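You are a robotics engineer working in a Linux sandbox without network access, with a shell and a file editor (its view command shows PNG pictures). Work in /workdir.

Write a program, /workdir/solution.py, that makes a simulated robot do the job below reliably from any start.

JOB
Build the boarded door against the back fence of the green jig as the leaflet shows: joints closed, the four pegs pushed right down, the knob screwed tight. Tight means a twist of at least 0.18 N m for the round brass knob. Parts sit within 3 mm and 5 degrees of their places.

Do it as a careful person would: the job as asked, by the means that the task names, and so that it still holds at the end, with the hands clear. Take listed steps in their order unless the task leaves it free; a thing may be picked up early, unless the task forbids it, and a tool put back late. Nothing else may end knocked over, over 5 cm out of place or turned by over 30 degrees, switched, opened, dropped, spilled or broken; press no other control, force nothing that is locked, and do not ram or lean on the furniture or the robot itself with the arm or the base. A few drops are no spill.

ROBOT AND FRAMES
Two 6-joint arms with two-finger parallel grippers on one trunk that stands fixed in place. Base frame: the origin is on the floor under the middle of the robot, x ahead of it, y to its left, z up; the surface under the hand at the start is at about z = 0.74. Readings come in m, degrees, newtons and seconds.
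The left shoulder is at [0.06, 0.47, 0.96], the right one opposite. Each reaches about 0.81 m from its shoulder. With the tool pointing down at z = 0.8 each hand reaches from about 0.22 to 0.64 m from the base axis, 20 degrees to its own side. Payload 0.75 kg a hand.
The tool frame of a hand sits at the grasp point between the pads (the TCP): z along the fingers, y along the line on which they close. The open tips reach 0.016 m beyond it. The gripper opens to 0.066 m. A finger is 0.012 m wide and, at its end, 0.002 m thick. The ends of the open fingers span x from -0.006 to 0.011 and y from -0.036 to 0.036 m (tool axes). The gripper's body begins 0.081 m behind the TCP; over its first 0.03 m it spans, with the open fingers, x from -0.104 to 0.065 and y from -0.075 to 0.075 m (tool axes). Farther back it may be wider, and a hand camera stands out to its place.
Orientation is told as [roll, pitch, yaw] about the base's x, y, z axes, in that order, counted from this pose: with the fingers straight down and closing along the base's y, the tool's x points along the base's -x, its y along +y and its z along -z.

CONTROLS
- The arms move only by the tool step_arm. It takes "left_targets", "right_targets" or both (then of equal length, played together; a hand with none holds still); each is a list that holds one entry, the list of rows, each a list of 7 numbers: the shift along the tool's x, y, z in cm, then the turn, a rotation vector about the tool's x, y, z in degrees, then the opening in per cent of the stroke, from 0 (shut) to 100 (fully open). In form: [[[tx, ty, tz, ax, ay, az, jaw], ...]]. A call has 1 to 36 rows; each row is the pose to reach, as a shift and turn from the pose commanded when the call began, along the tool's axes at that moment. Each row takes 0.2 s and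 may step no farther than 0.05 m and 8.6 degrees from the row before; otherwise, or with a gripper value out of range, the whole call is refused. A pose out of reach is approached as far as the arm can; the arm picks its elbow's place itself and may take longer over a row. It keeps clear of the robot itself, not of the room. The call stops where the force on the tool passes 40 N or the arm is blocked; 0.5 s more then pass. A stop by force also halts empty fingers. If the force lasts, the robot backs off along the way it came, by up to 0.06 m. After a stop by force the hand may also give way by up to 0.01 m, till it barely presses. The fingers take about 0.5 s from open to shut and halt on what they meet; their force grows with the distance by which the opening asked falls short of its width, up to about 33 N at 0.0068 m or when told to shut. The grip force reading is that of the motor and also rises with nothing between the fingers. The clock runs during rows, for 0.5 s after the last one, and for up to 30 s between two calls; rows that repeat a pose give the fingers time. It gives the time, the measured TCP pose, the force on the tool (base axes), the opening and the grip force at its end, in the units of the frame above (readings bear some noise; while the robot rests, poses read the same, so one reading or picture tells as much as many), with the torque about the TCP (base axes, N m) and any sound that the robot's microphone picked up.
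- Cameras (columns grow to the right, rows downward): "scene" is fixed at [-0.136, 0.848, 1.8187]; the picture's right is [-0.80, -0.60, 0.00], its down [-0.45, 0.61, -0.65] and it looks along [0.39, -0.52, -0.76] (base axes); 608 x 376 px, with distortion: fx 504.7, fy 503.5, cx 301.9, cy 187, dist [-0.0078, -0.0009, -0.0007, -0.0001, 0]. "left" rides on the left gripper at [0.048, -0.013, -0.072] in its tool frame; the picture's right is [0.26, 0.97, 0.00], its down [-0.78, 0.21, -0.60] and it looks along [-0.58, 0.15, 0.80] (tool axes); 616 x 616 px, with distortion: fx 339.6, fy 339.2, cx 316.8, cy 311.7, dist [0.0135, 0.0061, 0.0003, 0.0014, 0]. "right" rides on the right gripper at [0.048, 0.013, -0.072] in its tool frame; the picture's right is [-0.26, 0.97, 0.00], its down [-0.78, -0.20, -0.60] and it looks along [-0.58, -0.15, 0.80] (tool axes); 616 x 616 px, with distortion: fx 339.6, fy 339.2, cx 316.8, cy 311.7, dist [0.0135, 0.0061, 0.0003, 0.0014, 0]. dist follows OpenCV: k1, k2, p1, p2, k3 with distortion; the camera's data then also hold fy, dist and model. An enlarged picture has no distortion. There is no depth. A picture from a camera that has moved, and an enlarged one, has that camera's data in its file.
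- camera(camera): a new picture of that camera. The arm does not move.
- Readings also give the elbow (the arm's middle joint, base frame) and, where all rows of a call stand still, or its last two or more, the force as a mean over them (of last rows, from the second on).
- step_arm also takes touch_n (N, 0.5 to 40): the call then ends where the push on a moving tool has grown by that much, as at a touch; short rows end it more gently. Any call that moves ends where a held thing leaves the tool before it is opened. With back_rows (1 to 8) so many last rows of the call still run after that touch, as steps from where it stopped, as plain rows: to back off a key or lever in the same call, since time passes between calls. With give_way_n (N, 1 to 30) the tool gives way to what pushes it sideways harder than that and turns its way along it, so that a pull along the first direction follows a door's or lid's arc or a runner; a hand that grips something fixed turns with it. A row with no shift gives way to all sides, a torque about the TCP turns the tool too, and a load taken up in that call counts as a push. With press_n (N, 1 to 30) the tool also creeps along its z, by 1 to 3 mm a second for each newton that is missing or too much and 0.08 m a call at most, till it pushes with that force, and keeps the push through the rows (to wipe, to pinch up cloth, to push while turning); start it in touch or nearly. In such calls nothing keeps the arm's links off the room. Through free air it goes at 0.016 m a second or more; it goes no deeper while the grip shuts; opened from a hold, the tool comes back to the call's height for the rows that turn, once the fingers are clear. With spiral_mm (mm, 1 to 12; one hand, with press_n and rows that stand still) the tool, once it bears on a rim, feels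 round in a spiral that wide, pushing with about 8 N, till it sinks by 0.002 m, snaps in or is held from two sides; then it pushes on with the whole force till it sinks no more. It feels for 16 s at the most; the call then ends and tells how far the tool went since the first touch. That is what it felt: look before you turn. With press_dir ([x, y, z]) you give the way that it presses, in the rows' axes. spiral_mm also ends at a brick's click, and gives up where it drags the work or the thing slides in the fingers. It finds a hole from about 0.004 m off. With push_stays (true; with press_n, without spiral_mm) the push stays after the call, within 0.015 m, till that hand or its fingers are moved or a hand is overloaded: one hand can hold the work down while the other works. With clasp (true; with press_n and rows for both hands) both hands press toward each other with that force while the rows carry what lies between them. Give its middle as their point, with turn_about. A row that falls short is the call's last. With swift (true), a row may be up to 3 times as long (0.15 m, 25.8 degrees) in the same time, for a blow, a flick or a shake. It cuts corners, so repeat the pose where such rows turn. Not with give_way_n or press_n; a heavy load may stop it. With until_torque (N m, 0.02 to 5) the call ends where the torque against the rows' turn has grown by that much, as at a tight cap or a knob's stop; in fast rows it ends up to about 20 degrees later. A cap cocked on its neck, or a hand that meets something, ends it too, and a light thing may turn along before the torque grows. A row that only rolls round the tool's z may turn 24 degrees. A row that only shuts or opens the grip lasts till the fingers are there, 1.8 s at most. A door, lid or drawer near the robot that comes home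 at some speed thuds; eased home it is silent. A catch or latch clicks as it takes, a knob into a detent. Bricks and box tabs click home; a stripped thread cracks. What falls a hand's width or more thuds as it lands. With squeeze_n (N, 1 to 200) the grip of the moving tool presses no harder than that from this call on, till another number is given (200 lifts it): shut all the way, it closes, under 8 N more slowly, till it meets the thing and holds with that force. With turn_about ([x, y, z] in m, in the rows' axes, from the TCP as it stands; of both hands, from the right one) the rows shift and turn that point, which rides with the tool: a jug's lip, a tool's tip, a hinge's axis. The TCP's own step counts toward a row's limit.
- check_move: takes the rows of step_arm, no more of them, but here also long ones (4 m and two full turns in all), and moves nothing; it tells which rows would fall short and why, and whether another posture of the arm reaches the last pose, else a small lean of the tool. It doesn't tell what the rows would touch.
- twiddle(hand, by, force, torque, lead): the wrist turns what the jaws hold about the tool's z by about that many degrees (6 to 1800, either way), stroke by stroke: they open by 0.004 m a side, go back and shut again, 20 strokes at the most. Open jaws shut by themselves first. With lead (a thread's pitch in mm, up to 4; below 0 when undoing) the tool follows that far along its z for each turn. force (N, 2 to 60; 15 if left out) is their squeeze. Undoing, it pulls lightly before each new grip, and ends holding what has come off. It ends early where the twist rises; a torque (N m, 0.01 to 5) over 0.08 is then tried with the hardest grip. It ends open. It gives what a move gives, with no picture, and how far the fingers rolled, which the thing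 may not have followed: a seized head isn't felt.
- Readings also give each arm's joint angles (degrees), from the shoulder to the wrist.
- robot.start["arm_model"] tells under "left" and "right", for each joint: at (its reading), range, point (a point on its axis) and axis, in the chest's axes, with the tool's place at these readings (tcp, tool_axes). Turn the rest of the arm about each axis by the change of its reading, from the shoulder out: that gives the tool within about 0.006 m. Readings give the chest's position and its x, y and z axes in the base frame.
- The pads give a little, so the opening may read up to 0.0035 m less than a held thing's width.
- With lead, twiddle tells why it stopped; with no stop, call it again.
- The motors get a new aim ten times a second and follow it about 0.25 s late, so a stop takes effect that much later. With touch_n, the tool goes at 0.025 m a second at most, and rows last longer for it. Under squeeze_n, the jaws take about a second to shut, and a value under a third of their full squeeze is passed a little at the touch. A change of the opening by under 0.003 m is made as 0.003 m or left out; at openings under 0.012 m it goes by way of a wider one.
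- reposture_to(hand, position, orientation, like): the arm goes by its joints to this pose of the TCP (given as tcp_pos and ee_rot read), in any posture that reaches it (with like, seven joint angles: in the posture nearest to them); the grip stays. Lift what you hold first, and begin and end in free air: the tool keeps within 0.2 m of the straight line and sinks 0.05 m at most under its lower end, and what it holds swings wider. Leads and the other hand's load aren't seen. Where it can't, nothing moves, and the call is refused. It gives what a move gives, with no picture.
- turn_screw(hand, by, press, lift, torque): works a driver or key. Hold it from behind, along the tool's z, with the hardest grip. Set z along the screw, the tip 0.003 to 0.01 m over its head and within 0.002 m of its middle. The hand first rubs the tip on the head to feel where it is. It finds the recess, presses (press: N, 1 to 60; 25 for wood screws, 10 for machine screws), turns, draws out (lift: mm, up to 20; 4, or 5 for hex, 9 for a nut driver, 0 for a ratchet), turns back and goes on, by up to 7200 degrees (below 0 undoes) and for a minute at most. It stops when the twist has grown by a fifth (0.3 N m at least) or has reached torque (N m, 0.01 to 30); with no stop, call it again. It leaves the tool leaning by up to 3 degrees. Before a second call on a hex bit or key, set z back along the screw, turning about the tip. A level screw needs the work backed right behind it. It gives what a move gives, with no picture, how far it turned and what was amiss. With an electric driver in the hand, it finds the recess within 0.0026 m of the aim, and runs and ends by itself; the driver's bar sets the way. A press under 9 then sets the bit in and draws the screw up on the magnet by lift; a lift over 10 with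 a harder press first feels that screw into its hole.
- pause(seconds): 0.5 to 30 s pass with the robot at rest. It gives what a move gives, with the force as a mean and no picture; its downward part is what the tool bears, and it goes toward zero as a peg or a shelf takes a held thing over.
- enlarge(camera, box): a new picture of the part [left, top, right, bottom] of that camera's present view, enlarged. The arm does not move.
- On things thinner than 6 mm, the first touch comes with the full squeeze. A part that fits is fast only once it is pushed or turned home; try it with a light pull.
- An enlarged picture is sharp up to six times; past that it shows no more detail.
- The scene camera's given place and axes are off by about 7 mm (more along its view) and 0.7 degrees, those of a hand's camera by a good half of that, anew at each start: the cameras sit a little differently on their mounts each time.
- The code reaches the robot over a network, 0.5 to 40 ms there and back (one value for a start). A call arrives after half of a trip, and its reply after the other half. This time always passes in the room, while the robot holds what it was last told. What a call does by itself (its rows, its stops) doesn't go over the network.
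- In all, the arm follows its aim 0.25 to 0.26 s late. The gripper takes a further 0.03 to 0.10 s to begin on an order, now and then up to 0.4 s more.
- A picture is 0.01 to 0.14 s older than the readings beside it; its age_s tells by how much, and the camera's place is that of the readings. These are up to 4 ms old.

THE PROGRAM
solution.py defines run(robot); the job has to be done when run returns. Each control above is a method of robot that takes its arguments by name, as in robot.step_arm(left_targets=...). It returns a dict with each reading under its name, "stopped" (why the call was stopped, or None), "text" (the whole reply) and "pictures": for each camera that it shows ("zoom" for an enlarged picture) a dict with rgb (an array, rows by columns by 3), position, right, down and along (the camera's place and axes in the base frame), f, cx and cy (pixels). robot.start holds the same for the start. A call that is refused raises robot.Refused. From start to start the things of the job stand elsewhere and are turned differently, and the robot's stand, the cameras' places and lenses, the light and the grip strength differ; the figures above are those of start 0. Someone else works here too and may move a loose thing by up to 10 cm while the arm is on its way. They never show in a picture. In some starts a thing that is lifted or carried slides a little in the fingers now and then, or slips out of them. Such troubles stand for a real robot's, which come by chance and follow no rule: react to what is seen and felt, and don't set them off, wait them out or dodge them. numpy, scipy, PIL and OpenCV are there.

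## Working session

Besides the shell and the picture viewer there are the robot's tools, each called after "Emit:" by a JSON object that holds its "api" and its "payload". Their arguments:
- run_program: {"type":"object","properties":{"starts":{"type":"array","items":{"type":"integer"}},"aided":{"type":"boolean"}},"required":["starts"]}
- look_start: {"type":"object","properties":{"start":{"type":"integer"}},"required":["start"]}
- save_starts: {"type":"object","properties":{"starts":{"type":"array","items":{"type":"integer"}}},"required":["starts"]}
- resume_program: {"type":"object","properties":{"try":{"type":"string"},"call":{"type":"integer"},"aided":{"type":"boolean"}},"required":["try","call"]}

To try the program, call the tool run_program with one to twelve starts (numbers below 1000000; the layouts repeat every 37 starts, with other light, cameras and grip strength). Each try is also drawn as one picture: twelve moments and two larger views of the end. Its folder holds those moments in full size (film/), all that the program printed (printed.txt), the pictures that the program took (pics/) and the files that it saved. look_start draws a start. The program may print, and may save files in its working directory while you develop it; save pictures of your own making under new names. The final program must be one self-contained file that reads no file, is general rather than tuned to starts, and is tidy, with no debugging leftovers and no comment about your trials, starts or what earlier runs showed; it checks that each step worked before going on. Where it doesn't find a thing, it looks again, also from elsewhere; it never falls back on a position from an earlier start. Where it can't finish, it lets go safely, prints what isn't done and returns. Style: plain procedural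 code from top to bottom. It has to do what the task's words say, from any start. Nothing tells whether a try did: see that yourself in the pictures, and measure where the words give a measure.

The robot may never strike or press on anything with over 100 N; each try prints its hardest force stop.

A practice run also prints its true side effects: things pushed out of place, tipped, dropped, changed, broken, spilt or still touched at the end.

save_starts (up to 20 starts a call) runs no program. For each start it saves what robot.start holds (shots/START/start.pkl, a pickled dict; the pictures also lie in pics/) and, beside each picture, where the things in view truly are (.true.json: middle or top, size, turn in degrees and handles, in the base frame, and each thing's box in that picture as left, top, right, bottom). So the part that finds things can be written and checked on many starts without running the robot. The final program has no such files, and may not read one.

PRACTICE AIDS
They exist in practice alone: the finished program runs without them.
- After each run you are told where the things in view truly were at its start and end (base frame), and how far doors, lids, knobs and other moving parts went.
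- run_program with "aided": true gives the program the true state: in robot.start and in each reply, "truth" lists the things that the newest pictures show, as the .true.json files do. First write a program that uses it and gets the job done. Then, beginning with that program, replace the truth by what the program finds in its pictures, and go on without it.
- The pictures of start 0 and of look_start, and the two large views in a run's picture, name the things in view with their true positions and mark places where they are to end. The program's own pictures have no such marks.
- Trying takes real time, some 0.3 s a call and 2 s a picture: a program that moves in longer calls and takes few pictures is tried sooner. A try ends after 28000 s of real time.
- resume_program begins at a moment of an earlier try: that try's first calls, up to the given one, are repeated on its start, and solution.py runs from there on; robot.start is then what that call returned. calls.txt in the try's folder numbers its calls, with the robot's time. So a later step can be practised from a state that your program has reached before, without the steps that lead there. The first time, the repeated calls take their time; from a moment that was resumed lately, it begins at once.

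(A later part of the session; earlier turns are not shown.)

```bash
cd /workdir; ls; wc -l src/*.py; cat mk; cat ed.py
```

```text
__pycache__
dev
ed.py
fin.py
mk
pics
runs
sh.py
shots
solution.py
src
src_bak1
src_bak2
src_bak3
src_bak4
src_bak5
src_bak6
src_bak7
start0
   153 src/10_geom.py
   168 src/20_shapes.py
   118 src/30_filter.py
   338 src/40_vision.py
   168 src/50_motion.py
   183 src/55_plan.py
   393 src/60_search.py
    67 src/65_survey.py
   419 src/70_bars.py
   332 src/80_round.py
    94 src/90_job.py
  2433 total
#!/bin/sh
cd /workdir; cat src/*.py dev/wrap.py dev/$1.py > solution.py; python3 -m py_compile solution.py
def sub(p,a,b):
    p='/workdir/'+p; s=open(p).read(); assert s.count(a)>=1,(p,a); open(p,'w').write(s.replace(a,b))
def between(p,a,b,new):
    p='/workdir/'+p; s=open(p).read(); i=s.index(a); j=s.index(b,i) if b else len(s); open(p,'w').write(s[:i]+new+s[j:])
```

```bash
cd /workdir; cat src/00*.py src/10_geom.py src/50_motion.py
```

```text
"""Builds the boarded door in the green jig.

Everything is seen with the two hand cameras.  Edge models of the things are
fitted to the pictures, and one Kalman filter holds the poses of the things
together with the errors of the arms.  Lengths are in metres and angles in
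radians, except in the drawings of the parts, which are in millimetres.
"""
import cv2
import numpy as np
from scipy.spatial.transform import Rotation

MM = 1e-3
DEG = np.pi / 180
HANDS = ('left', 'right')
SIDE = {'left': 1, 'right': -1}
TABLE = 0.740
PLATE = TABLE + 12 * MM
UP = np.array([0.0, 0.0, 1.0])
RANDOM = np.random.default_rng(0)


class Trouble(Exception):
    """A step that could not be done."""


# What makes a step fail: trouble with the work, or a reckoning that has no answer.
FAILURES = (Trouble, ArithmeticError, LookupError, ValueError, cv2.error)


# ---------------------------------------------------------------- geometry

def rx(a):
    c, s = np.cos(a), np.sin(a)
    return np.array([[1, 0, 0], [0, c, -s], [0, s, c]])


def ry(a):
    c, s = np.cos(a), np.sin(a)
    return np.array([[c, 0, s], [0, 1, 0], [-s, 0, c]])


def rz(a):
    c, s = np.cos(a), np.sin(a)
    return np.array([[c, -s, 0], [s, c, 0], [0, 0, 1]])


def frame(position=(0, 0, 0), axes=np.eye(3)):
    pose = np.eye(4)
    pose[:3, :3], pose[:3, 3] = axes, position
    return pose


def inverse(pose):
    return frame(-pose[:3, :3].T @ pose[:3, 3], pose[:3, :3].T)


def apply(pose, points):
    return np.asarray(points) @ pose[:3, :3].T + pose[:3, 3]


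def shifted(pose, shift):
    return frame(pose[:3, 3] + shift, pose[:3, :3])


def twist(step):
    """The pose given by a shift and a rotation vector."""
    return frame(step[:3], Rotation.from_rotvec(step[3:]).as_matrix())


def untwist(pose):
    return np.r_[pose[:3, 3], Rotation.from_matrix(pose[:3, :3]).as_rotvec()]


def unit(vector):
    return vector / (np.linalg.norm(vector, axis=-1, keepdims=True) + 1e-12)


def wrap(angle):
    return (angle + np.pi) % (2 * np.pi) - np.pi


def heading(pose):
    return np.arctan2(pose[1, 0], pose[0, 0])


def fallen(pose):
    return pose[2, 2] < 0.8


def turn_between(start, end):
    """The shortest rotation that takes one unit vector to another."""
    normal = np.cross(start, end)
    angle = np.arctan2(np.linalg.norm(normal), start @ end)
    return Rotation.from_rotvec(angle * unit(normal)).as_matrix()


def pointing(point, axis):
    """The pose with that z axis and a level y axis."""
    return frame(point, rz(np.arctan2(axis[1], axis[0])) @ ry(np.arccos(min(1, axis[2]))))


def spread(shift_mm, turn_deg):
    """Standard deviations of a pose, each given for all axes or for each."""
    return np.r_[np.ones(3) * shift_mm * MM, np.ones(3) * turn_deg * DEG]


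def lying(shift_mm, turn_deg):
    """Standard deviations for a thing that lies flat on a known surface."""
    return spread(np.array([shift_mm, shift_mm, 0.1]), np.array([0.05, 0.05, turn_deg]))


# -------------------------------------------------------------- kinematics

SHOULDER = {hand: np.array([0.06, 0.47 * SIDE[hand], 0.96]) for hand in HANDS}
ELBOW = np.array([0.05955, 0, 0.3])
UPPER_ARM, FOREARM, WRIST = np.linalg.norm(ELBOW), 0.3, 0.1997
ELBOW_BEND = np.arctan2(ELBOW[0], ELBOW[2])
JOINT_LOW = np.array([-150, -90, 30, -100, 12, -170]) * DEG
JOINT_HIGH = np.array([150, 67, 165, 100, 122, 170]) * DEG
STROKE = 66 * MM
DOWN = np.diag([-1.0, 1.0, -1.0])


def forward(hand, q):
    axes = rz(q[0]) @ ry(q[1])
    point = SHOULDER[hand] + axes @ ELBOW
    axes = axes @ ry(q[2])
    point = point + FOREARM * axes[:, 2]
    axes = axes @ rz(q[3]) @ ry(q[4]) @ rz(q[5])
    return frame(point + WRIST * axes[:, 2], axes)


def joints(hand, pose):
    """Joint angles for a pose; the arm is straight for one out of reach."""
    wrist = pose[:3, 3] - WRIST * pose[:3, 2] - SHOULDER[hand]
    reach = np.linalg.norm(wrist)
    squares = UPPER_ARM ** 2 - FOREARM ** 2 + reach ** 2
    lift = np.arccos(min(1, squares / (2 * UPPER_ARM * reach)))
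    fold = np.arcsin(min(1, UPPER_ARM * np.sin(lift) / FOREARM))
    q0 = np.arctan2(wrist[1], wrist[0])
    q1 = np.arctan2(np.hypot(*wrist[:2]), wrist[2]) - lift - ELBOW_BEND
    q2 = lift + fold + ELBOW_BEND
    rest = (rz(q0) @ ry(q1 + q2)).T @ pose[:3, :3]
    return np.array([q0, q1, q2, np.arctan2(rest[1, 2], rest[0, 2]),
                     np.arccos(np.clip(rest[2, 2], -1, 1)),
                     np.arctan2(rest[2, 1], -rest[2, 0])])


def read_pose(reply, hand):
    turn = Rotation.from_euler('xyz', reply[hand + '_ee_rot'], degrees=True)
    return frame(reply[hand + '_tcp_pos'], turn.as_matrix() @ DOWN)


# -------------------------------------------------------------------- motion
# A joint comes to rest off its aim, by its sag and, against the way it last
# went, by its friction.  Aims allow for that, and each move improves the figures.

JOINT_SLACK = np.array([0.04, 0.04, 0.06, 0.1, 0.1, 0.25]) * DEG
STIFFNESS = np.array([72, 200, 200, 60, 100, 12])
GLANCE = ('hand', 'q', 'focal', 'centre', 'clear', 'green', 'dark', 'wood', 'pale', 'brass', 'warm')
link, glances, bumps = {}, [], []


def call(control, **arguments):
    """Use one of the robot's controls and take in its readings."""
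    try:
        reply = getattr(link['robot'], control)(**arguments)
    except link['robot'].Refused as refusal:
        raise Trouble('%s was refused: %s' % (control, refusal)) from None
    for hand in HANDS:
        if hand + '_ee_rot' in reply:
            arms[hand].update(q=joints(hand, read_pose(reply, hand)),
                              opening=reply[hand + '_opening'],
                              force=np.array(reply[hand + '_contact_force']),
                              moment=np.array(reply[hand + '_moment']))
    return reply


def lag(hand, q, ways):
    """How far from their aims the joints rest after going these ways (0: still)."""
    pose = forward(hand, q)
    out = np.hypot(*(pose[:2, 3] - SHOULDER[hand][:2]))
    lean = pose[:2, 2] @ [np.cos(q[0]), np.sin(q[0])]
    sag = np.array([0, 2.35 * out, 0.55, 0, 0.5 * lean, 0]) * DEG
    friction = np.array([0.28, 1.5 * out, 0.48, 0.13, 0.2, 0.36]) * DEG
    learnt = arms[hand]['learnt']
    return sag + learnt[0] - ways * (friction + learnt[1])


def bend(hand, q, force):
    """How far the joints give under that force at the tool."""
    moves = [forward(hand, q + step)[:3, 3] - forward(hand, q)[:3, 3] for step in 1e-6 * np.eye(6)]
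    return np.dot(moves, force) / 1e-6 / STIFFNESS


def play(hand, steps):
    """Play rows of shifts and turns from the present aim."""
    arm = arms[hand]
    targets = [[*map(float, step / spread(10, 1)), float(100 * arm['jaw'] / STROKE)] for step in steps]
    stopped = call('step_arm', squeeze_n=arm['squeeze'], **{hand + '_targets': [targets]})['stopped']
    if stopped:
        arm['aim'] = arm['q']
        raise Trouble('the %s arm stopped: %s' % (hand, stopped))


def send(hand, aims):
    """Play a list of joint aims."""
    poses = [forward(hand, q) for q in [arms[hand]['aim']] + aims]
    rows = poses[:1]
    for start, end in zip(poses, poses[1:]):
        step = untwist(inverse(start) @ end)
        count = 1 + int(max(np.linalg.norm(step[:3]) / 0.048, np.linalg.norm(step[3:]) / (8.3 * DEG)))
        rows += [start @ twist(step * k / count) for k in range(1, count + 1)]
    for first in range(0, len(rows) - 1, 20):
        play(hand, [untwist(inverse(rows[first]) @ pose) for pose in rows[first + 1:first + 21]])
    arms[hand]['aim'] = aims[-1]


def roll_to(hand, angle, pace=22 * DEG):
    """Turn the wrist's last joint alone."""
    arm = arms[hand]
    turn = angle - arm['aim'][5]
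    count = 1 + int(abs(turn) / pace)
    play(hand, [np.r_[np.zeros(5), turn * k / count] for k in range(1, count + 1)])
    arm['aim'] = np.r_[arm['aim'][:5], angle]


def eased(length, pace):
    """Shares of a way of that length, in steps that start softly and end slowly."""
    steps = [min(0.7 * MM, length)]
    while sum(steps) < length:
        steps.insert(0, min(2.3 * steps[0], pace, 0.6 * (length - sum(steps)) + 0.3 * pace))
    return np.cumsum(steps) / sum(steps)


def way_to(hand, goal, pace, level=1.0, detour=lambda pose, share: pose):
    """Readings along a line to a true pose; at full level a held thing does not tip."""
    first, last, start, path = arms[hand]['q'], readings_for(hand, goal), tool_pose(hand), []
    length = max(np.linalg.norm(goal[:3, 3] - start[:3, 3]), 0.25 * np.abs(last - first).max())
    for share in eased(length + 1e-6, pace):
        q = first + share * (last - first)
        axes, between = tool_pose(hand, q)[:3, :3], start + share * (goal - start)
        upright = unit(axes @ between[2, :3])
        axes = turn_between(upright, unit(upright + level * (UP - upright))) @ axes
        path.append(q + wrap(readings_for(hand, detour(frame(between[:3, 3], axes), share)) - q))
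    return path


def follow(hand, path, force=np.zeros(3)):
    """Lead the joints along a path of readings, allowing for their lag and a load."""
    arm, aims = arms[hand], []
    arm['ways'], turned_at = np.zeros(6), arm['q']
    arm['learnt'] *= np.exp(-np.abs(path[-1] - arm['q'])[:3].max() / (30 * DEG))
    for i, q in enumerate(path):
        going = np.abs(q - turned_at) > JOINT_SLACK
        arm['ways'] = np.where(going, np.sign(q - turned_at), arm['ways'])
        turned_at = np.where(going, q, turned_at)
        aims.append(q - lag(hand, q, arm['ways'])
                    + bend(hand, q, force) * min(1, (i + 1) / min(3, len(path))))
    send(hand, aims)


def glide(hand, goal, pace, force=np.zeros(3)):
    """Move the tool in a straight line, ready to push with that force."""
    follow(hand, way_to(hand, goal, pace), force)


def learn(hand):
    """Improve the sag and friction of those joints that have just moved freely."""
    arm = arms[hand]
    miss = arm['q'] - arm['aim'] - lag(hand, arm['q'], arm['ways'])
    if np.abs(miss).max() < 2 * DEG:
        arm['learnt'] += miss.clip(-DEG, DEG) * [0.3 * arm['ways'] ** 2, -0.12 * arm['ways']]


def off_by(hand, pose):
    """How far the tool is from a pose, a degree counting as a millimetre."""
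    miss = untwist(inverse(pose) @ tool_pose(hand))
    return max(np.linalg.norm(miss[:3]), np.linalg.norm(miss[3:]) / DEG * MM)


def go(hand, goal, within=1.0, pace=35 * MM):
    """Move the tool through free air until it is that near a pose, asking less with each try."""
    for count in range(6):
        glide(hand, goal, pace)
        if off_by(hand, goal) > 8 * MM and np.linalg.norm(arms[hand]['force']) > 18:
            bumps.append(tool_pose(hand)[:2, 3])
            raise Trouble('something is in the way of the %s hand' % hand)
        learn(hand)
        if off_by(hand, goal) < within * (1 + 0.2 * count):
            break


def set_jaws(hand, opening):
    if abs(opening - arms[hand]['jaw']) > 0.5 * MM:
        arms[hand]['jaw'] = opening
        send(hand, [arms[hand]['aim']] * 2)


def rest_pose(hand):
    return frame([0.30, 0.46 * SIDE[hand], 1.0], DOWN)


def wake(hand):
    """Bring an arm to rest by its joints, which also tells where it is aimed."""
    pose = rest_pose(hand)
    call('reposture_to', hand=hand, position=list(map(float, pose[:3, 3])), orientation=[0, 0, 0])
    arms[hand].update(aim=joints(hand, pose), learnt=np.zeros((2, 6)), squeeze=200)


def look(hand):
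    picture = call('camera', camera=hand)['pictures'][hand]
    let_flex(hand)
    view = make_view(hand, picture)
    if view['opening'] > 60 * MM:
        fit_fingers(view)
        arms[hand]['window'] = {key: view[key] for key in ('clear', 'focal', 'centre')}
    glances[:] = glances[-59:] + [{key: view[key] for key in GLANCE}]
    return view

cat: 'src/00*.py': No such file or directory
```

```bash
cd /workdir; cat src/55_plan.py
```

```text
# ------------------------------------------------------------------ planning

CRUISING = TABLE + 64 * MM
TIP = np.array([3.5, 0, 16]) * MM
BODY = MM * np.array(
    [(x, y, z) for z, count in ((-81, 13), (-135, 6))
     for x in np.linspace(-104, 65, count + 1) for y in np.linspace(-75, 75, count)]
    + [(x, y, -62) for x in (32, 45, 58, 70) for y in range(-30, 31, 12)])
# Until the leaflet is found, the hands keep out of this room behind the jig.
LEAFLET_ROOM = dict(normals=np.array([(-0.891, 0, 0.454), (0, 1, 0), (0, -1, 0), UP]),
                    offsets=np.array([-35, 360, 360, 260]) * MM)
PLATFORM = prism(rect(-500, 190, -900, 900), 0, 835)
TABLE_TOP = dict(normals=UP[None], offsets=np.array([TABLE]))


def tool_at(tip, yaw, lean, roll=0.0):
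    """The tool's pose with the middle of its fingertips at that point."""
    axes = rz(yaw) @ rx(roll) @ ry(lean) @ DOWN
    return frame(tip - axes @ TIP, axes)


def random_axes(most_tilt):
    bearing, yaw = RANDOM.uniform(-np.pi, np.pi, 2)
    return rz(bearing) @ ry(most_tilt * RANDOM.random() ** 0.7) @ rz(yaw) @ DOWN


def finger_points(opening, shares=(0, 0.1, 0.2, 0.3, 0.4, 0.55, 0.75, 1, 1.3, 1.7)):
    return np.vstack([finger(opening, side, share) for share in shares for side in (-1, 1)])


def obstacles(ignore=()):
    """The faces of all that stands about, and where each solid's faces begin."""
    solids = [(TABLE_TOP, frame()), (PLATFORM, frame())]
    if 'jig' in things and 'leaflet' not in things:
        solids.append((LEAFLET_ROOM, pose_of('jig')))
    solids += [(solid, pose_of(name)) for name in things for solid in SHAPES[name]['solids']
               if name not in ignore and not things[name]['held_by']]
    normals = [solid['normals'] @ pose[:3, :3].T for solid, pose in solids]
    offsets = [solid['offsets'] + n @ pose[:3, 3] for (solid, pose), n in zip(solids, normals)]
    return np.vstack(normals), np.concatenate(offsets), np.cumsum([0] + [*map(len, offsets)])[:-1]


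def gaps(points, world):
    """How far each point is from the nearest obstacle."""
    normals, offsets, firsts = world
    return np.maximum.reduceat(points @ normals.T - offsets, firsts, axis=1).min(1)


def strain(hand, pose):
    """A cost that grows toward the ends of the joints' ranges."""
    q = readings_for(hand, pose)
    room = np.minimum(q - JOINT_LOW, JOINT_HIGH - q)
    return np.exp(-room / (9 * DEG)).sum() if room.min() > 0 else np.inf


def in_reach(hand, pose):
    """The pose, leant outward by a few degrees where the arm would be too straight to be steady."""
    outward = unit((pose[:3, 3] - SHOULDER[hand]) * [1, 1, 0])
    for lean in np.arange(14) * DEG:
        leant = frame(pose[:3, 3], turn_between(-UP, np.sin(lean) * outward - np.cos(lean) * UP) @ pose[:3, :3])
        if readings_for(hand, leant)[2] > JOINT_LOW[2] + 13 * DEG * (lean < 4.5 * DEG):
            break
    return leant


def trouble_at(hand, pose, opening, world, room=2 * MM):
    """The cost of a pose: the arm's strain, the hand's lack of room, and earlier bumps there."""
    cost = strain(hand, pose) + 2 * sum(np.linalg.norm(pose[:2, 3] - bump) < 12 * MM for bump in bumps)
    if cost < np.inf:
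        fingers = gaps(apply(pose, finger_points(opening)), world).min()
        body = gaps(apply(pose, BODY), world).min()
        cost += 0.4 * (max(0, room - fingers) + max(0, 7 * MM - body)) / MM
        cost += 0.15 * max(0, 15 * MM + room - body) / MM
    return cost


def cheapest(options, what):
    """The option with the least cost, which comes first in each."""
    best = min(options, key=lambda option: option[0], default=[np.inf])
    if best[0] > 20:
        raise Trouble('no way to ' + what)
    return best[1:]


def distance_to(hand, pose):
    return np.abs(readings_for(hand, pose) - arms[hand]['q']) @ [1, 1, 1, 0.5, 0.5, 0.3]


def raised(pose, height):
    return shifted(pose, height * UP)


def held_by(hand):
    return [name for name in things if things[name]['held_by'] == hand]


def points_on(hand):
    """Points on a hand and on what it holds, in the tool's axes."""
    points = [finger_points(arms[hand]['opening'], (0, 0.5, 1)), BODY]
    for name in held_by(hand):
        box = [(x, y, z) for x in (-0.5, 0, 0.5) for y in (-0.5, 0.5) for z in (0, 1)]
        points.append(apply(inverse(tool_pose(hand)) @ pose_of(name), box * SHAPES[name]['size']))
    return np.vstack(points)


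def cruise(hand, goal):
    """Take the tool over the things until it is above a pose.

    A round load would roll far if it fell, so it is carried slowly, and close over what lies below."""
    points, world = points_on(hand), obstacles()
    gently = any(name not in BARS for name in held_by(hand))
    tops = relief(1) if gently else np.full(CELLS.shape[:2], CRUISING, np.float32)
    floor = np.max([grown(tops, 12 + 5 * k) + (14 - 10 * k) * MM for k in range(1 + 4 * gently)], 0)

    def lifted(pose, dip=0.0):
        low = apply(pose, points)
        return raised(pose, max(-dip, (height_in(floor, low).clip(max=CRUISING) - low[:, 2]).max()))

    if off_by(hand, lifted(tool_pose(hand))) > 5 * MM:
        go(hand, lifted(tool_pose(hand)))
    options, dip = [], gently * 0.7 * np.linalg.norm((goal - tool_pose(hand))[:2, 3])
    for level, bow in ((1, 0), (1, 0.04), (1, 0.1), (0.6, 0), (0.6, 0.05), (0, 0), (0, 0.06)):
        inward = bow * unit((SHOULDER[hand] - goal[:3, 3]) * [1, 1, 0])
        path = way_to(hand, lifted(goal), (14 if gently else 35) * MM, level, lambda pose, share: lifted(
            shifted(pose, np.sin(np.pi * share) * inward), dip * min(share, 1 - share)))
        beyond = max(np.max([JOINT_LOW - path, path - JOINT_HIGH]) - 3 * DEG, 0)
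        gap = min(gaps(apply(tool_pose(hand, q), points), world).min() for q in path)
        options.append((beyond / DEG + 0.3 * max(0, 12 * MM - gap) / MM + 2 * (1 - level) + 5 * bow, path))
        if options[-1][0] < 0.6:
            break
    follow(hand, min(options, key=lambda option: option[0])[1])
    learn(hand)


def travel(hand, goal, within=4 * MM):
    """Take the tool to a pose, with the other arm at rest."""
    other = HANDS[hand == 'left']
    if off_by(other, rest_pose(other)) > 0.08:
        cruise(other, rest_pose(other))
    if off_by(hand, goal) > 0.02:
        cruise(hand, goal)
    if off_by(hand, goal) > within:
        go(hand, goal, within)


def viewpoints(hands, points, distance, steep, bearing):
    """Hands and poses, with their costs, from which the camera shows these points."""
    world, middle, options = obstacles(), points.mean(0), []
    before = np.reshape([camera_of(glance)[:3, 3] for glance in glances[-3:]], (-1, 3))
    for hand in hands:
        arm, eye = arms[hand], mount(hand)
        for _ in range(700):
            axes = random_axes(50 * DEG)
            ray = axes @ eye[:3, :3] @ unit(np.r_[RANDOM.normal([0, 0.15], 0.15), 1])
            pose = frame(middle - distance * RANDOM.uniform(0.9, 1.2) * ray - axes @ eye[:3, 3], axes)
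            cost = trouble_at(hand, pose, STROKE, world, 25 * MM)
            if cost == np.inf:
                continue
            cost += 0.3 * max(0, CRUISING - apply(pose, finger_points(STROKE, [0]))[:, 2].min()) / MM
            seen = apply(inverse(pose @ eye), points)
            cost += 5 * (1 - lookup(arm['window']['clear'], project(arm['window'], seen)).mean())
            cost += ((np.arcsin(-ray[2]) - steep) / (22 * DEG)) ** 2 + 0.25 * distance_to(hand, pose)
            cost += 0.8 * np.exp(-((before - (pose @ eye)[:3, 3]) ** 2).sum(1) / (0.4 * distance) ** 2).sum()
            if bearing is not None:
                cost += 2 * (1 + np.cos(np.arctan2(ray[1], ray[0]) - bearing))
            options.append((cost, hand, pose))
    return [option for option in options if option[0] < 20]


def look_at(points, distance, steep=70 * DEG, bearing=None, hands=HANDS):
    """A picture of these points, from that far, that steeply and from that side."""
    hand, pose = cheapest(viewpoints(hands, np.array(points), distance, steep, bearing)
                          or viewpoints(hands, np.array(points), distance + 0.15, steep, bearing), 'look there')
    travel(hand, pose, 0.02)
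    set_jaws(hand, STROKE)
    return look(hand)


def corners_of(*names):
    return np.vstack([apply(pose_of(name), solid['corners'])
                      for name in names for solid in SHAPES[name]['solids']])
```

```bash
cd /workdir; cat src/70_bars.py
```

```text
# ----------------------------------------------------------- picking things up

OPENINGS = [(0, 58 * MM), (0.2, 53 * MM), (0.6, 49 * MM), (1.2, 46 * MM)]


def plan_grip(name, grips, routes):
    """Costs, hands, grips and openings that suit a bar's place, each with its best route."""
    world, pose, options = obstacles([name]), pose_of(name), []
    for hand in HANDS:
        for cost, grip in grips:
            if strain(hand, pose @ grip) == np.inf:
                continue
            here, opening = min((trouble_at(hand, pose @ grip, opening, world, 3.5 * MM) + extra, opening)
                                for extra, opening in OPENINGS)
            there, route = min((sum(trouble_at(hand, place @ grip, OPENINGS[-1][1], world)
                                    for place in route), i) for i, route in enumerate(routes))
            cramped = gaps(apply(pose @ grip, finger_points(opening)), world).min() < 1.5 * MM
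            options.append((cost + here + there + 5 * cramped, hand, grip, opening, route))
    return options


def bar_grips(name):
    """Grips to carry a bar with: near its middle, leaning along it, and either way round."""
    best = 48 * SIDE[name.split()[0]] if 'rail' in name else 0
    return [(((along - best) / 35) ** 2 + (lean / 35) ** 2,
             tool_at(np.array([along, 0, 6.5 + abs(lean) / 20]) * MM, yaw, lean * DEG))
            for along in ([best] if best else range(-45, 46, 15))
            for lean in range(-35, 36, 7) for yaw in (0, np.pi)]


def drag_grips(name):
    """Grips that will do to drag a bar: anywhere along it, shallow, or tilted across it."""
    reach, _, top = SHAPES[name]['solids'][0]['corners'].max(0) / MM - [12, 0, 0]
    return [((along / 150) ** 2 + (lean / 45) ** 2 + extra,
             tool_at(np.array([along, 0, height]) * MM, yaw, lean * DEG, roll * DEG))
            for along in np.linspace(-reach, reach, 9) for lean in range(-36, 37, 12) for yaw in (0, np.pi)
            for extra, roll, height in ((0, 0, 7), (0.5, 0, top - 5.5), (1, -12, 10.5), (1, 12, 10.5))]


def width_in(hand, name):
    """A thing's size along the line on which the fingers close."""
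    return SHAPES[name]['size'][np.abs(tool_pose(hand)[:3, 1] @ pose_of(name)[:3, :3]).argmax()]


def close_on(hand, name):
    """Shut the jaws on a thing, and make sure that they stop at its width."""
    set_jaws(hand, 0)
    call('pause', seconds=0.5)
    if not -4.5 * MM < arms[hand]['opening'] - width_in(hand, name) < 3 * MM:
        raise Trouble('the fingers missed the ' + name)
    pose = inverse(tool_pose(hand)) @ pose_of(name)
    pose[1, 3] -= apply(pose, SHAPES[name]['size'][2] * (0.5 if name in BARS else 0.7) * UP)[1]
    anchor(name, tool_pose(hand) @ pose, spread(1.2, 1.5), hand)
    things[name]['taken_from'] = pose_of(name)


def see_in_hand(view, name):
    """Measure a held thing, allowing for its having slid in the fingers."""
    doubts = [spread(0.2, 0.3), spread(2, 4), spread(np.array([SHAPES[name]['size'][0] * 50 + 3, 4, 4]), 10)]
    if not track_best(view, name, [(None, doubt) for doubt in doubts]):
        raise Trouble('the %s is not seen in the hand' % name)


def let_go(hand, name, opening, doubt):
    pose = pose_of(name)
    set_jaws(hand, opening)
    anchor(name, pose, doubt)


# ------------------------------------------------------------------- the bars
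# For each: its place and yaws in the jig, the x from which it comes in, the x at
# which it is set down before its joint, and how far the hand can slide it.

BARS = {
    'plain stile': dict(x=-20, y=0, yaws=[90], start=-172, down=-105, held=-37),
    'left rail': dict(x=-100, y=110, yaws=[180], start=-165, down=-135, held=-100),
    'right rail': dict(x=-100, y=-110, yaws=[0], start=-165, down=-135, held=-100),
    'first pale board': dict(x=-60, y=0, yaws=[90, -90], start=-216, down=-186, held=-77),
    'dark board': dict(x=-100, y=0, yaws=[90, -90], start=-216, down=-186, held=-117),
    'last pale board': dict(x=-140, y=0, yaws=[90, -90], start=-216, down=-186, held=-157),
    'studded stile': dict(x=-180, y=0, yaws=[-90], start=-226, down=-218, held=-196),
}
AHEAD = np.array([1.0, 0.0, 0.0])


def built_before(name):
    return list(BARS)[:list(BARS).index(name)]


def lane(name):
    """The y in the jig at which a bar meets those that are already there."""
    if name == 'plain stile':
        return 0.0
    if 'rail' in name:
        return BARS[name]['y'] + jig_place('plain stile')[1]
    return (jig_place('left rail', (60, 0, 0))[1] + jig_place('right rail', (-60, 0, 0))[1]) / 2


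def grip_bar(hand, name, grip, opening):
    """Check from above that a bar is still there, and shut the jaws on it."""
    travel(hand, raised(pose_of(name) @ grip, 45 * MM))
    set_jaws(hand, opening)
    view = look(hand)
    track_others(view, name)
    if not track_loose(view, name):
        raise Trouble('the %s is not there' % name)
    go(hand, raised(pose_of(name) @ grip, 20 * MM), 1.2 * MM)
    go(hand, pose_of(name) @ grip, 2 * MM, 12 * MM)
    close_on(hand, name)


def plan_shift(hand, name, grip, routes):
    """A place where a bar has room and is in easy reach: a free drag away, or on the jig's plate."""
    world, pose, options = obstacles([name]), pose_of(name), []
    outline = SHAPES[name]['points'][SHAPES[name]['points'][:, 2] == 0] + 6 * MM * UP
    beside = MM * np.array([(x, y, 8) for x in (-48, 0, 48) for y in (-30, 30)])
    next_grips = [(taker, other) for taker in HANDS for cost, other in bar_grips(name)[::3]
                  if cost + min(sum(strain(taker, place @ other) for place in route) for route in routes) < 2.5]

    def dragged(move):
        pivot = (pose @ grip)[:3, 3]
        return frame(pivot + [*move[:2], 0], rz(move[2])) @ frame(-pivot) @ pose

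    moves = RANDOM.normal(size=(3000, 3)) * [0.1, 0.1, 35 * DEG] * RANDOM.uniform(0.05, 1.1, (3000, 1))
    places = [(np.linalg.norm(move * [10, 10, 1]), dragged(move), move) for move in moves]
    if np.all(np.abs(apply(grip, TIP)) < np.array([62, 1, 8]) * MM):
        places += [(3, in_jig(x, y, 0, yaw), None)
                   for x, y, yaw in RANDOM.uniform([-200, -70, -180], [-100, 70, 180], (600, 3))]
    for cost, place, move in places:
        x, y, _ = (place - pose_of('jig'))[:3, 3]
        if x > -0.27 and abs(y) < 0.48 and strain(hand, place @ grip) < 1.5:
            cost += 8 - gaps(apply(place, beside), world).min() / MM
            cost += 3 * min([strain(taker, place @ other) for taker, other in next_grips]
                            + [15 * np.linalg.norm(place[:3, 3] - SHOULDER[hand])])
            options.append((cost, place, move))
    least = min(gaps(apply(pose, outline), world).min() - 0.5 * MM, 5 * MM)
    for _, place, move in sorted(options, key=lambda option: option[0]):
        way = [place] if move is None else (dragged(share * move) for share in np.linspace(1, 0, 25))
        if all(gaps(apply(step, outline), world).min() > least
               and trouble_at(hand, step @ grip, 44 * MM, world, 0) < 4 for step in way):
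            return place
    raise Trouble('there is no room for the ' + name)


def make_room(name, routes):
    """Bring a bar that lies hard against something, or far off, to a better place."""
    hand, grip, opening, _ = cheapest(plan_grip(name, drag_grips(name), [[]]), 'reach the ' + name)
    place = plan_shift(hand, name, grip, routes)
    grip_bar(hand, name, grip, opening)
    note('drag', hand, grip[:3, 3] / MM, opening / MM, (place - pose_of(name))[:3, 3] / MM)
    ground = PLATE if place[2, 3] > TABLE + 6 * MM else TABLE
    if ground == PLATE:
        travel(hand, holding_at(hand, name, raised(place, 15 * MM)))
        see_in_hand(look(hand), name)
    glide(hand, holding_at(hand, name, raised(place, 1.2 * MM)), 6 * MM)
    let_go(hand, name, 56 * MM, lying(3, 3))
    lay_flat(name, ground, lying(3, 3))
    go(hand, raised(tool_pose(hand), 35 * MM), pace=12 * MM)
    find_again(name)


def lay_over(name):
    """Take a bar that stands on its edge, and let it tip over onto the jig's plate."""
    side = np.sign(pose_of(name)[2, 1])
    standing = frame(SHAPES[name]['size'][2] / 2 * UP, rx(-side * 90 * DEG))
    tipped = frame([0, -side * 20 * MM, 0], rx(side * 47 * DEG)) @ frame([0, side * 20 * MM, 0])
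    places = [in_jig(-228, y, 0, yaw) for y in (-40, 0, 40) for yaw in (90, -90)]
    grips = [(cost, standing @ grip) for cost, grip in bar_grips(name)]
    hand, grip, opening, route = cheapest(plan_grip(name, grips, [[place @ tipped] for place in places]),
                                          'lay the %s over' % name)
    grip_bar(hand, name, grip, opening)
    travel(hand, holding_at(hand, name, raised(places[route] @ tipped, 15 * MM)))
    see_in_hand(look(hand), name)
    glide(hand, holding_at(hand, name, places[route] @ tipped), 4 * MM)
    set_jaws(hand, 38 * MM)
    anchor(name, places[route], lying(5, 3))
    glide(hand, tool_pose(hand) @ frame(-45 * MM * UP), 6 * MM)
    find(name)


def take_bar(name):
    """Grip a bar so that it can be brought into its lane; gives the hand and the yaw for that."""
    bar = BARS[name]
    for shifts in range(4):
        routes = [[in_jig(x, lane(name), 0, yaw) for x in (bar['start'], bar['down'] + 19)]
                  for yaw in bar['yaws']]
        options = plan_grip(name, bar_grips(name), routes)
        note('grip', name, min([option[0] for option in options], default=99.0))
        if any(option[0] < 6 for option in options) or shifts == 3:
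            break
        if fallen(pose_of(name)):
            lay_over(name)
        elif pose_of(name)[2, 3] < TABLE + 5 * MM:
            make_room(name, routes)
        else:
            break
    hand, grip, opening, route = cheapest(options, 'take the ' + name)
    grip_bar(hand, name, grip, opening)
    return hand, bar['yaws'][route]


def holding_at(hand, name, place):
    """The tool's pose that brings a held thing to that place."""
    return place @ inverse(pose_of(name)) @ tool_pose(hand)


def skew_of(name):
    """By how many degrees a bar is turned from the way it belongs, and that yaw."""
    return min(((wrap(heading(pose_of(name)) - heading(in_jig(0, 0, 0, yaw))) / DEG, yaw)
                for yaw in BARS[name]['yaws']), key=lambda pair: abs(pair[0]))


def engaged(name):
    """Whether a bar lies in its lane and has entered its joint."""
    x, y, z = jig_place(name)
    return x > BARS[name]['down'] + 12 and abs(y - lane(name)) < 6 and abs(z) < 3 and abs(skew_of(name)[0]) < 9


def in_lane(hand, name, x, aside=0.0, z=-1.0, skew=0.0):
    """The tool's pose that brings a held bar to that x in its lane."""
    return holding_at(hand, name, in_jig(x, lane(name) + aside, z, skew_of(name)[1] + skew))


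def draw_out(hand, name):
    """Free a held bar that is caught in its lane; a wedged board is turned on until it is loose."""
    (x, y, z), skew = jig_place(name), skew_of(name)[0]
    if BARS[name]['down'] < x < 0 and abs(y - lane(name)) < 15 and abs(z) < 3 and abs(skew) < 30:
        wedged = 'board' in name and abs(skew) > 9
        glide(hand, in_lane(hand, name, x - 40, 0, 0, 38 * np.sign(skew)) if wedged
              else in_lane(hand, name, BARS[name]['down'] - 3, z=0), 4 * MM)


def feed(hand, name):
    """Carry a held bar along its lane, just over the plate; if it catches, back off and try beside."""
    bar = BARS[name]
    for aside in (0, 2, -2, 0):
        go(hand, in_lane(hand, name, bar['start'], aside, z=4), 1.2 * MM, 8 * MM)
        for x in np.arange(bar['down'], bar['start'], -15)[::-1]:
            glide(hand, in_lane(hand, name, x, aside, z=3), 6 * MM)
            note('feed', x, jig_place(name) - [x, lane(name), 0], skew_of(name)[0], arms[hand]['force'])
            if jig_place(name)[0] < x - 6:
                break
        else:
            return
    raise Trouble('the %s catches in its lane' % name)


def lay_in_lane(hand, name, yaw):
    """Set a held bar down before its joint, and take it again lying flat."""
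    bar, fixed = BARS[name], ['jig'] + built_before(name)
    for height in (36, 12):
        travel(hand, holding_at(hand, name, in_jig(bar['start'], lane(name), height, yaw)), 3 * MM)
        view = look(hand)
        track(view, fixed)
        see_in_hand(view, name)
    feed(hand, name)
    glide(hand, in_lane(hand, name, bar['down'], z=0.5), 3 * MM)
    let_go(hand, name, 46 * MM, lying(1.5, 1))
    lay_flat(name, PLATE, lying(1.5, 1))
    track(look(hand), fixed + [name])
    close_on(hand, name)
    note('down', jig_place(name) - [0, lane(name), 0])


def enter(hand, name):
    """Bring a held bar through the mouth of its joint; says whether it went in.

    A board goes in with one end first, and bears on that rail while the other end follows."""
    down = BARS[name]['down']
    for side, wider in ((1, 0), (-1, 0), (1, 1.3), (-1, 1.3), (1, 2.6)):
        side *= SIDE[hand]
        stages = ([(-3.5, 1.5 + wider, 5), (7, 1.5 + wider, 5), (7.5, -3 - wider, 5), (19, -2.5, 0)]
                  if 'board' in name else [(1, 0.7 + wider, 0), (19, 0.7 + wider, 0)])
        for ahead, aside, skew in stages:
            glide(hand, in_lane(hand, name, down + ahead, side * aside, skew=side * skew), 3 * MM,
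                  (ahead > 10) * AHEAD)
            note('enter', side, wider, jig_place(name) - [0, lane(name), 0], skew_of(name)[0], arms[hand]['force'])
        if jig_place(name)[0] > down + 14:
            return True
        glide(hand, in_lane(hand, name, down), 3 * MM)
    return False


def slide_in(hand, name):
    """Slide a held bar into its joint as far as the hand can go, and let go."""
    bar, moving = BARS[name], enter(hand, name)
    deepest = max([x for x in np.arange(bar['held'], bar['down'], -5)
                   if strain(hand, in_lane(hand, name, x)) < 1.2], default=bar['down'])
    while moving and jig_place(name)[0] < deepest - 2.5:
        x = jig_place(name)[0]
        glide(hand, in_lane(hand, name, min(deepest, x + 32)), 5 * MM, AHEAD)
        note('stroke', jig_place(name) - [0, lane(name), 0], arms[hand]['force'])
        moving = jig_place(name)[0] > x + 0.7 * min(deepest - x, 32)
    if 'rail' in name and engaged(name):
        glide(hand, in_lane(hand, name, jig_place(name)[0] + 2), MM, 10 * AHEAD)
    glide(hand, in_lane(hand, name, jig_place(name)[0], 2 * np.sign(bar['y'])), MM)
    let_go(hand, name, 47 * MM, lying(1.5, 1))
    lay_flat(name, PLATE, lying(2, 1))
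    go(hand, raised(tool_pose(hand), 35 * MM))


def plan_push(name, start, end, top, square):
    """The hand, opening and poses for a push; two spread fingertips keep a bar square."""
    world, options = obstacles([name]), []
    for hand in HANDS:
        for count in range(400):
            opening = 62 * MM * (square and count < 100)
            axes = (rz(heading(pose_of('jig'))) @ ry(RANDOM.uniform(-42, 42) * DEG) @ rz(count * np.pi) @ DOWN
                    if opening else random_axes(42 * DEG))
            tips = finger_points(opening, np.linspace(0, 0.8, 17)) @ axes.T
            lift = 6.5 * MM - tips[:, 2].min()
            low = tips[tips[:, 2] + lift < top * MM]
            nose = low[low[:, 0] > low[:, 0].max() - MM].mean(0) * [1, not opening, 0]
            poses = [frame(in_jig(x, start[1])[:3, 3] + lift * UP - nose, axes)
                     for x in (start[0] - 8, end)]
            cost = trouble_at(hand, poses[0], opening, world) + strain(hand, poses[1])
            cost += 2 * axes[0, 1] ** 2 + ((axes[0, 2] - 0.3) / 0.4) ** 2 + 5 * (square and not opening)
            cost += 2 * axes[1, 2] ** 2 + 0.3 * distance_to(hand, poses[0])
            options.append((cost, hand, opening, *poses))
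    return cheapest(options, 'push the ' + name)


def push(name, start, end, top, squeeze, square=False):
    """Push a bar at a point of its near face, in jig millimetres; gives how far it fell short."""
    hand, opening, behind, home = plan_push(name, start, end, top, square)
    travel(hand, raised(behind, 25 * MM))
    set_jaws(hand, opening)
    go(hand, behind, 2 * MM, 12 * MM)
    short = home[0, 3] - tool_pose(hand)[0, 3]
    for rest in np.arange(short - 30 * MM, -35 * MM, -25 * MM).clip(-1.5 * MM):
        glide(hand, shifted(home, -rest * AHEAD), 6 * MM, AHEAD)
        short = home[0, 3] - tool_pose(hand)[0, 3]
        note('push', hand, opening / MM, (tool_pose(hand)[:3, 3] - home[:3, 3]) / MM, arms[hand]['force'])
        if rest < 0 or short > rest + 9 * MM:
            break
    if squeeze and short < 6 * MM:
        glide(hand, shifted(home, (3 * MM - short) * AHEAD), MM, squeeze * AHEAD)
        note('squeeze', hand, (tool_pose(hand)[:3, 3] - home[:3, 3]) / MM, arms[hand]['force'])
        short = home[0, 3] - tool_pose(hand)[0, 3]
    glide(hand, shifted(tool_pose(hand), -8 * MM * AHEAD), 4 * MM)
    go(hand, raised(tool_pose(hand), 30 * MM), 4 * MM)
    return short / MM


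def track_in_jig(view, name):
    """Track a bar that may have shifted in its lane; a fit beyond its place is a false one."""
    before = pose_of(name)
    if track_loose(view, name) and jig_place(name)[0] < BARS[name]['x'] + 2.5:
        return True
    anchor(name, before, lying(2, 1))
    return False


def inspect(name):
    """Measure a bar that is in the jig, together with those that are there before it."""
    names = built_before(name) + [name]
    for other in names:
        loosen(other, lying(1, 0.5))
    for _ in range(4):
        view = look_at(corners_of(*names), 0.26)
        seen = track(view, ['jig'] + names, 0.7)
        seen += [other for other in names if other not in seen and track_in_jig(view, other)]
        if name in seen:
            return
    raise Trouble('the %s is not where it was put' % name)


def shortfalls(name):
    """How far from home a cross bar is 70 mm to the left and to the right of its middle."""
    places = np.array([jig_place(name, (along, 0, 0)) for along in (-70, 70)])
    return BARS[name]['x'] - places[np.argsort(-places[:, 1]), 0]


def seat_bar(name):
    """Push a cross bar home: at its middle while it is square, else at the end that lags."""
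    bar, top = BARS[name], SHAPES[name]['size'][2] / MM
    for _ in range(8):
        short = shortfalls(name)
        if short.max() < 1.5:
            return
        if not engaged(name):
            break
        side = np.sign(short[0] - short[1]) * (np.ptp(short) > min(6, short.min() + 1))
        behind, goal = (short.max(), max(0, short.min() - 3)) if side else (short.mean() + np.ptp(short) / 4, 0)
        left = goal + max(0, push(name, (bar['x'] - 20 - behind, lane(name) + 70 * side),
                                  bar['x'] - 20 - goal, top, 0 if goal > 2 else 12, not side))
        short = np.array([short[0] if side < 0 else left, short[1] if side > 0 else left])
        anchor(name, in_jig(bar['x'] - short.mean(), lane(name), 0,
                            skew_of(name)[1] + (short[0] - short[1]) / 140 / DEG), lying(2, 1.5))
        inspect(name)
        note('seat', side, behind, goal, left, '->', shortfalls(name))
    raise Trouble('the %s does not go home' % name)


def seat_rail(name):
    """Push a rail home by its free tenon."""
    for _ in range(4):
        x, y, _ = jig_place(name)
        note('rail', x - jig_place('plain stile')[0], y - lane(name))
        if x > BARS[name]['x'] - 1.5:
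            return
        if not engaged(name):
            break
        left = push(name, (x - 90, y), BARS[name]['x'] - 90, 13, 12)
        anchor(name, in_jig(BARS[name]['x'] - max(0, left), y, 0, skew_of(name)[1]), lying(2, 1.5))
        inspect(name)
    raise Trouble('the %s does not go home' % name)


def fit_bar(name):
    if not engaged(name):
        hand, yaw = take_bar(name)
        draw_out(hand, name)
        lay_in_lane(hand, name, yaw)
        slide_in(hand, name)
    inspect(name)
    (seat_rail if 'rail' in name else seat_bar)(name)
```

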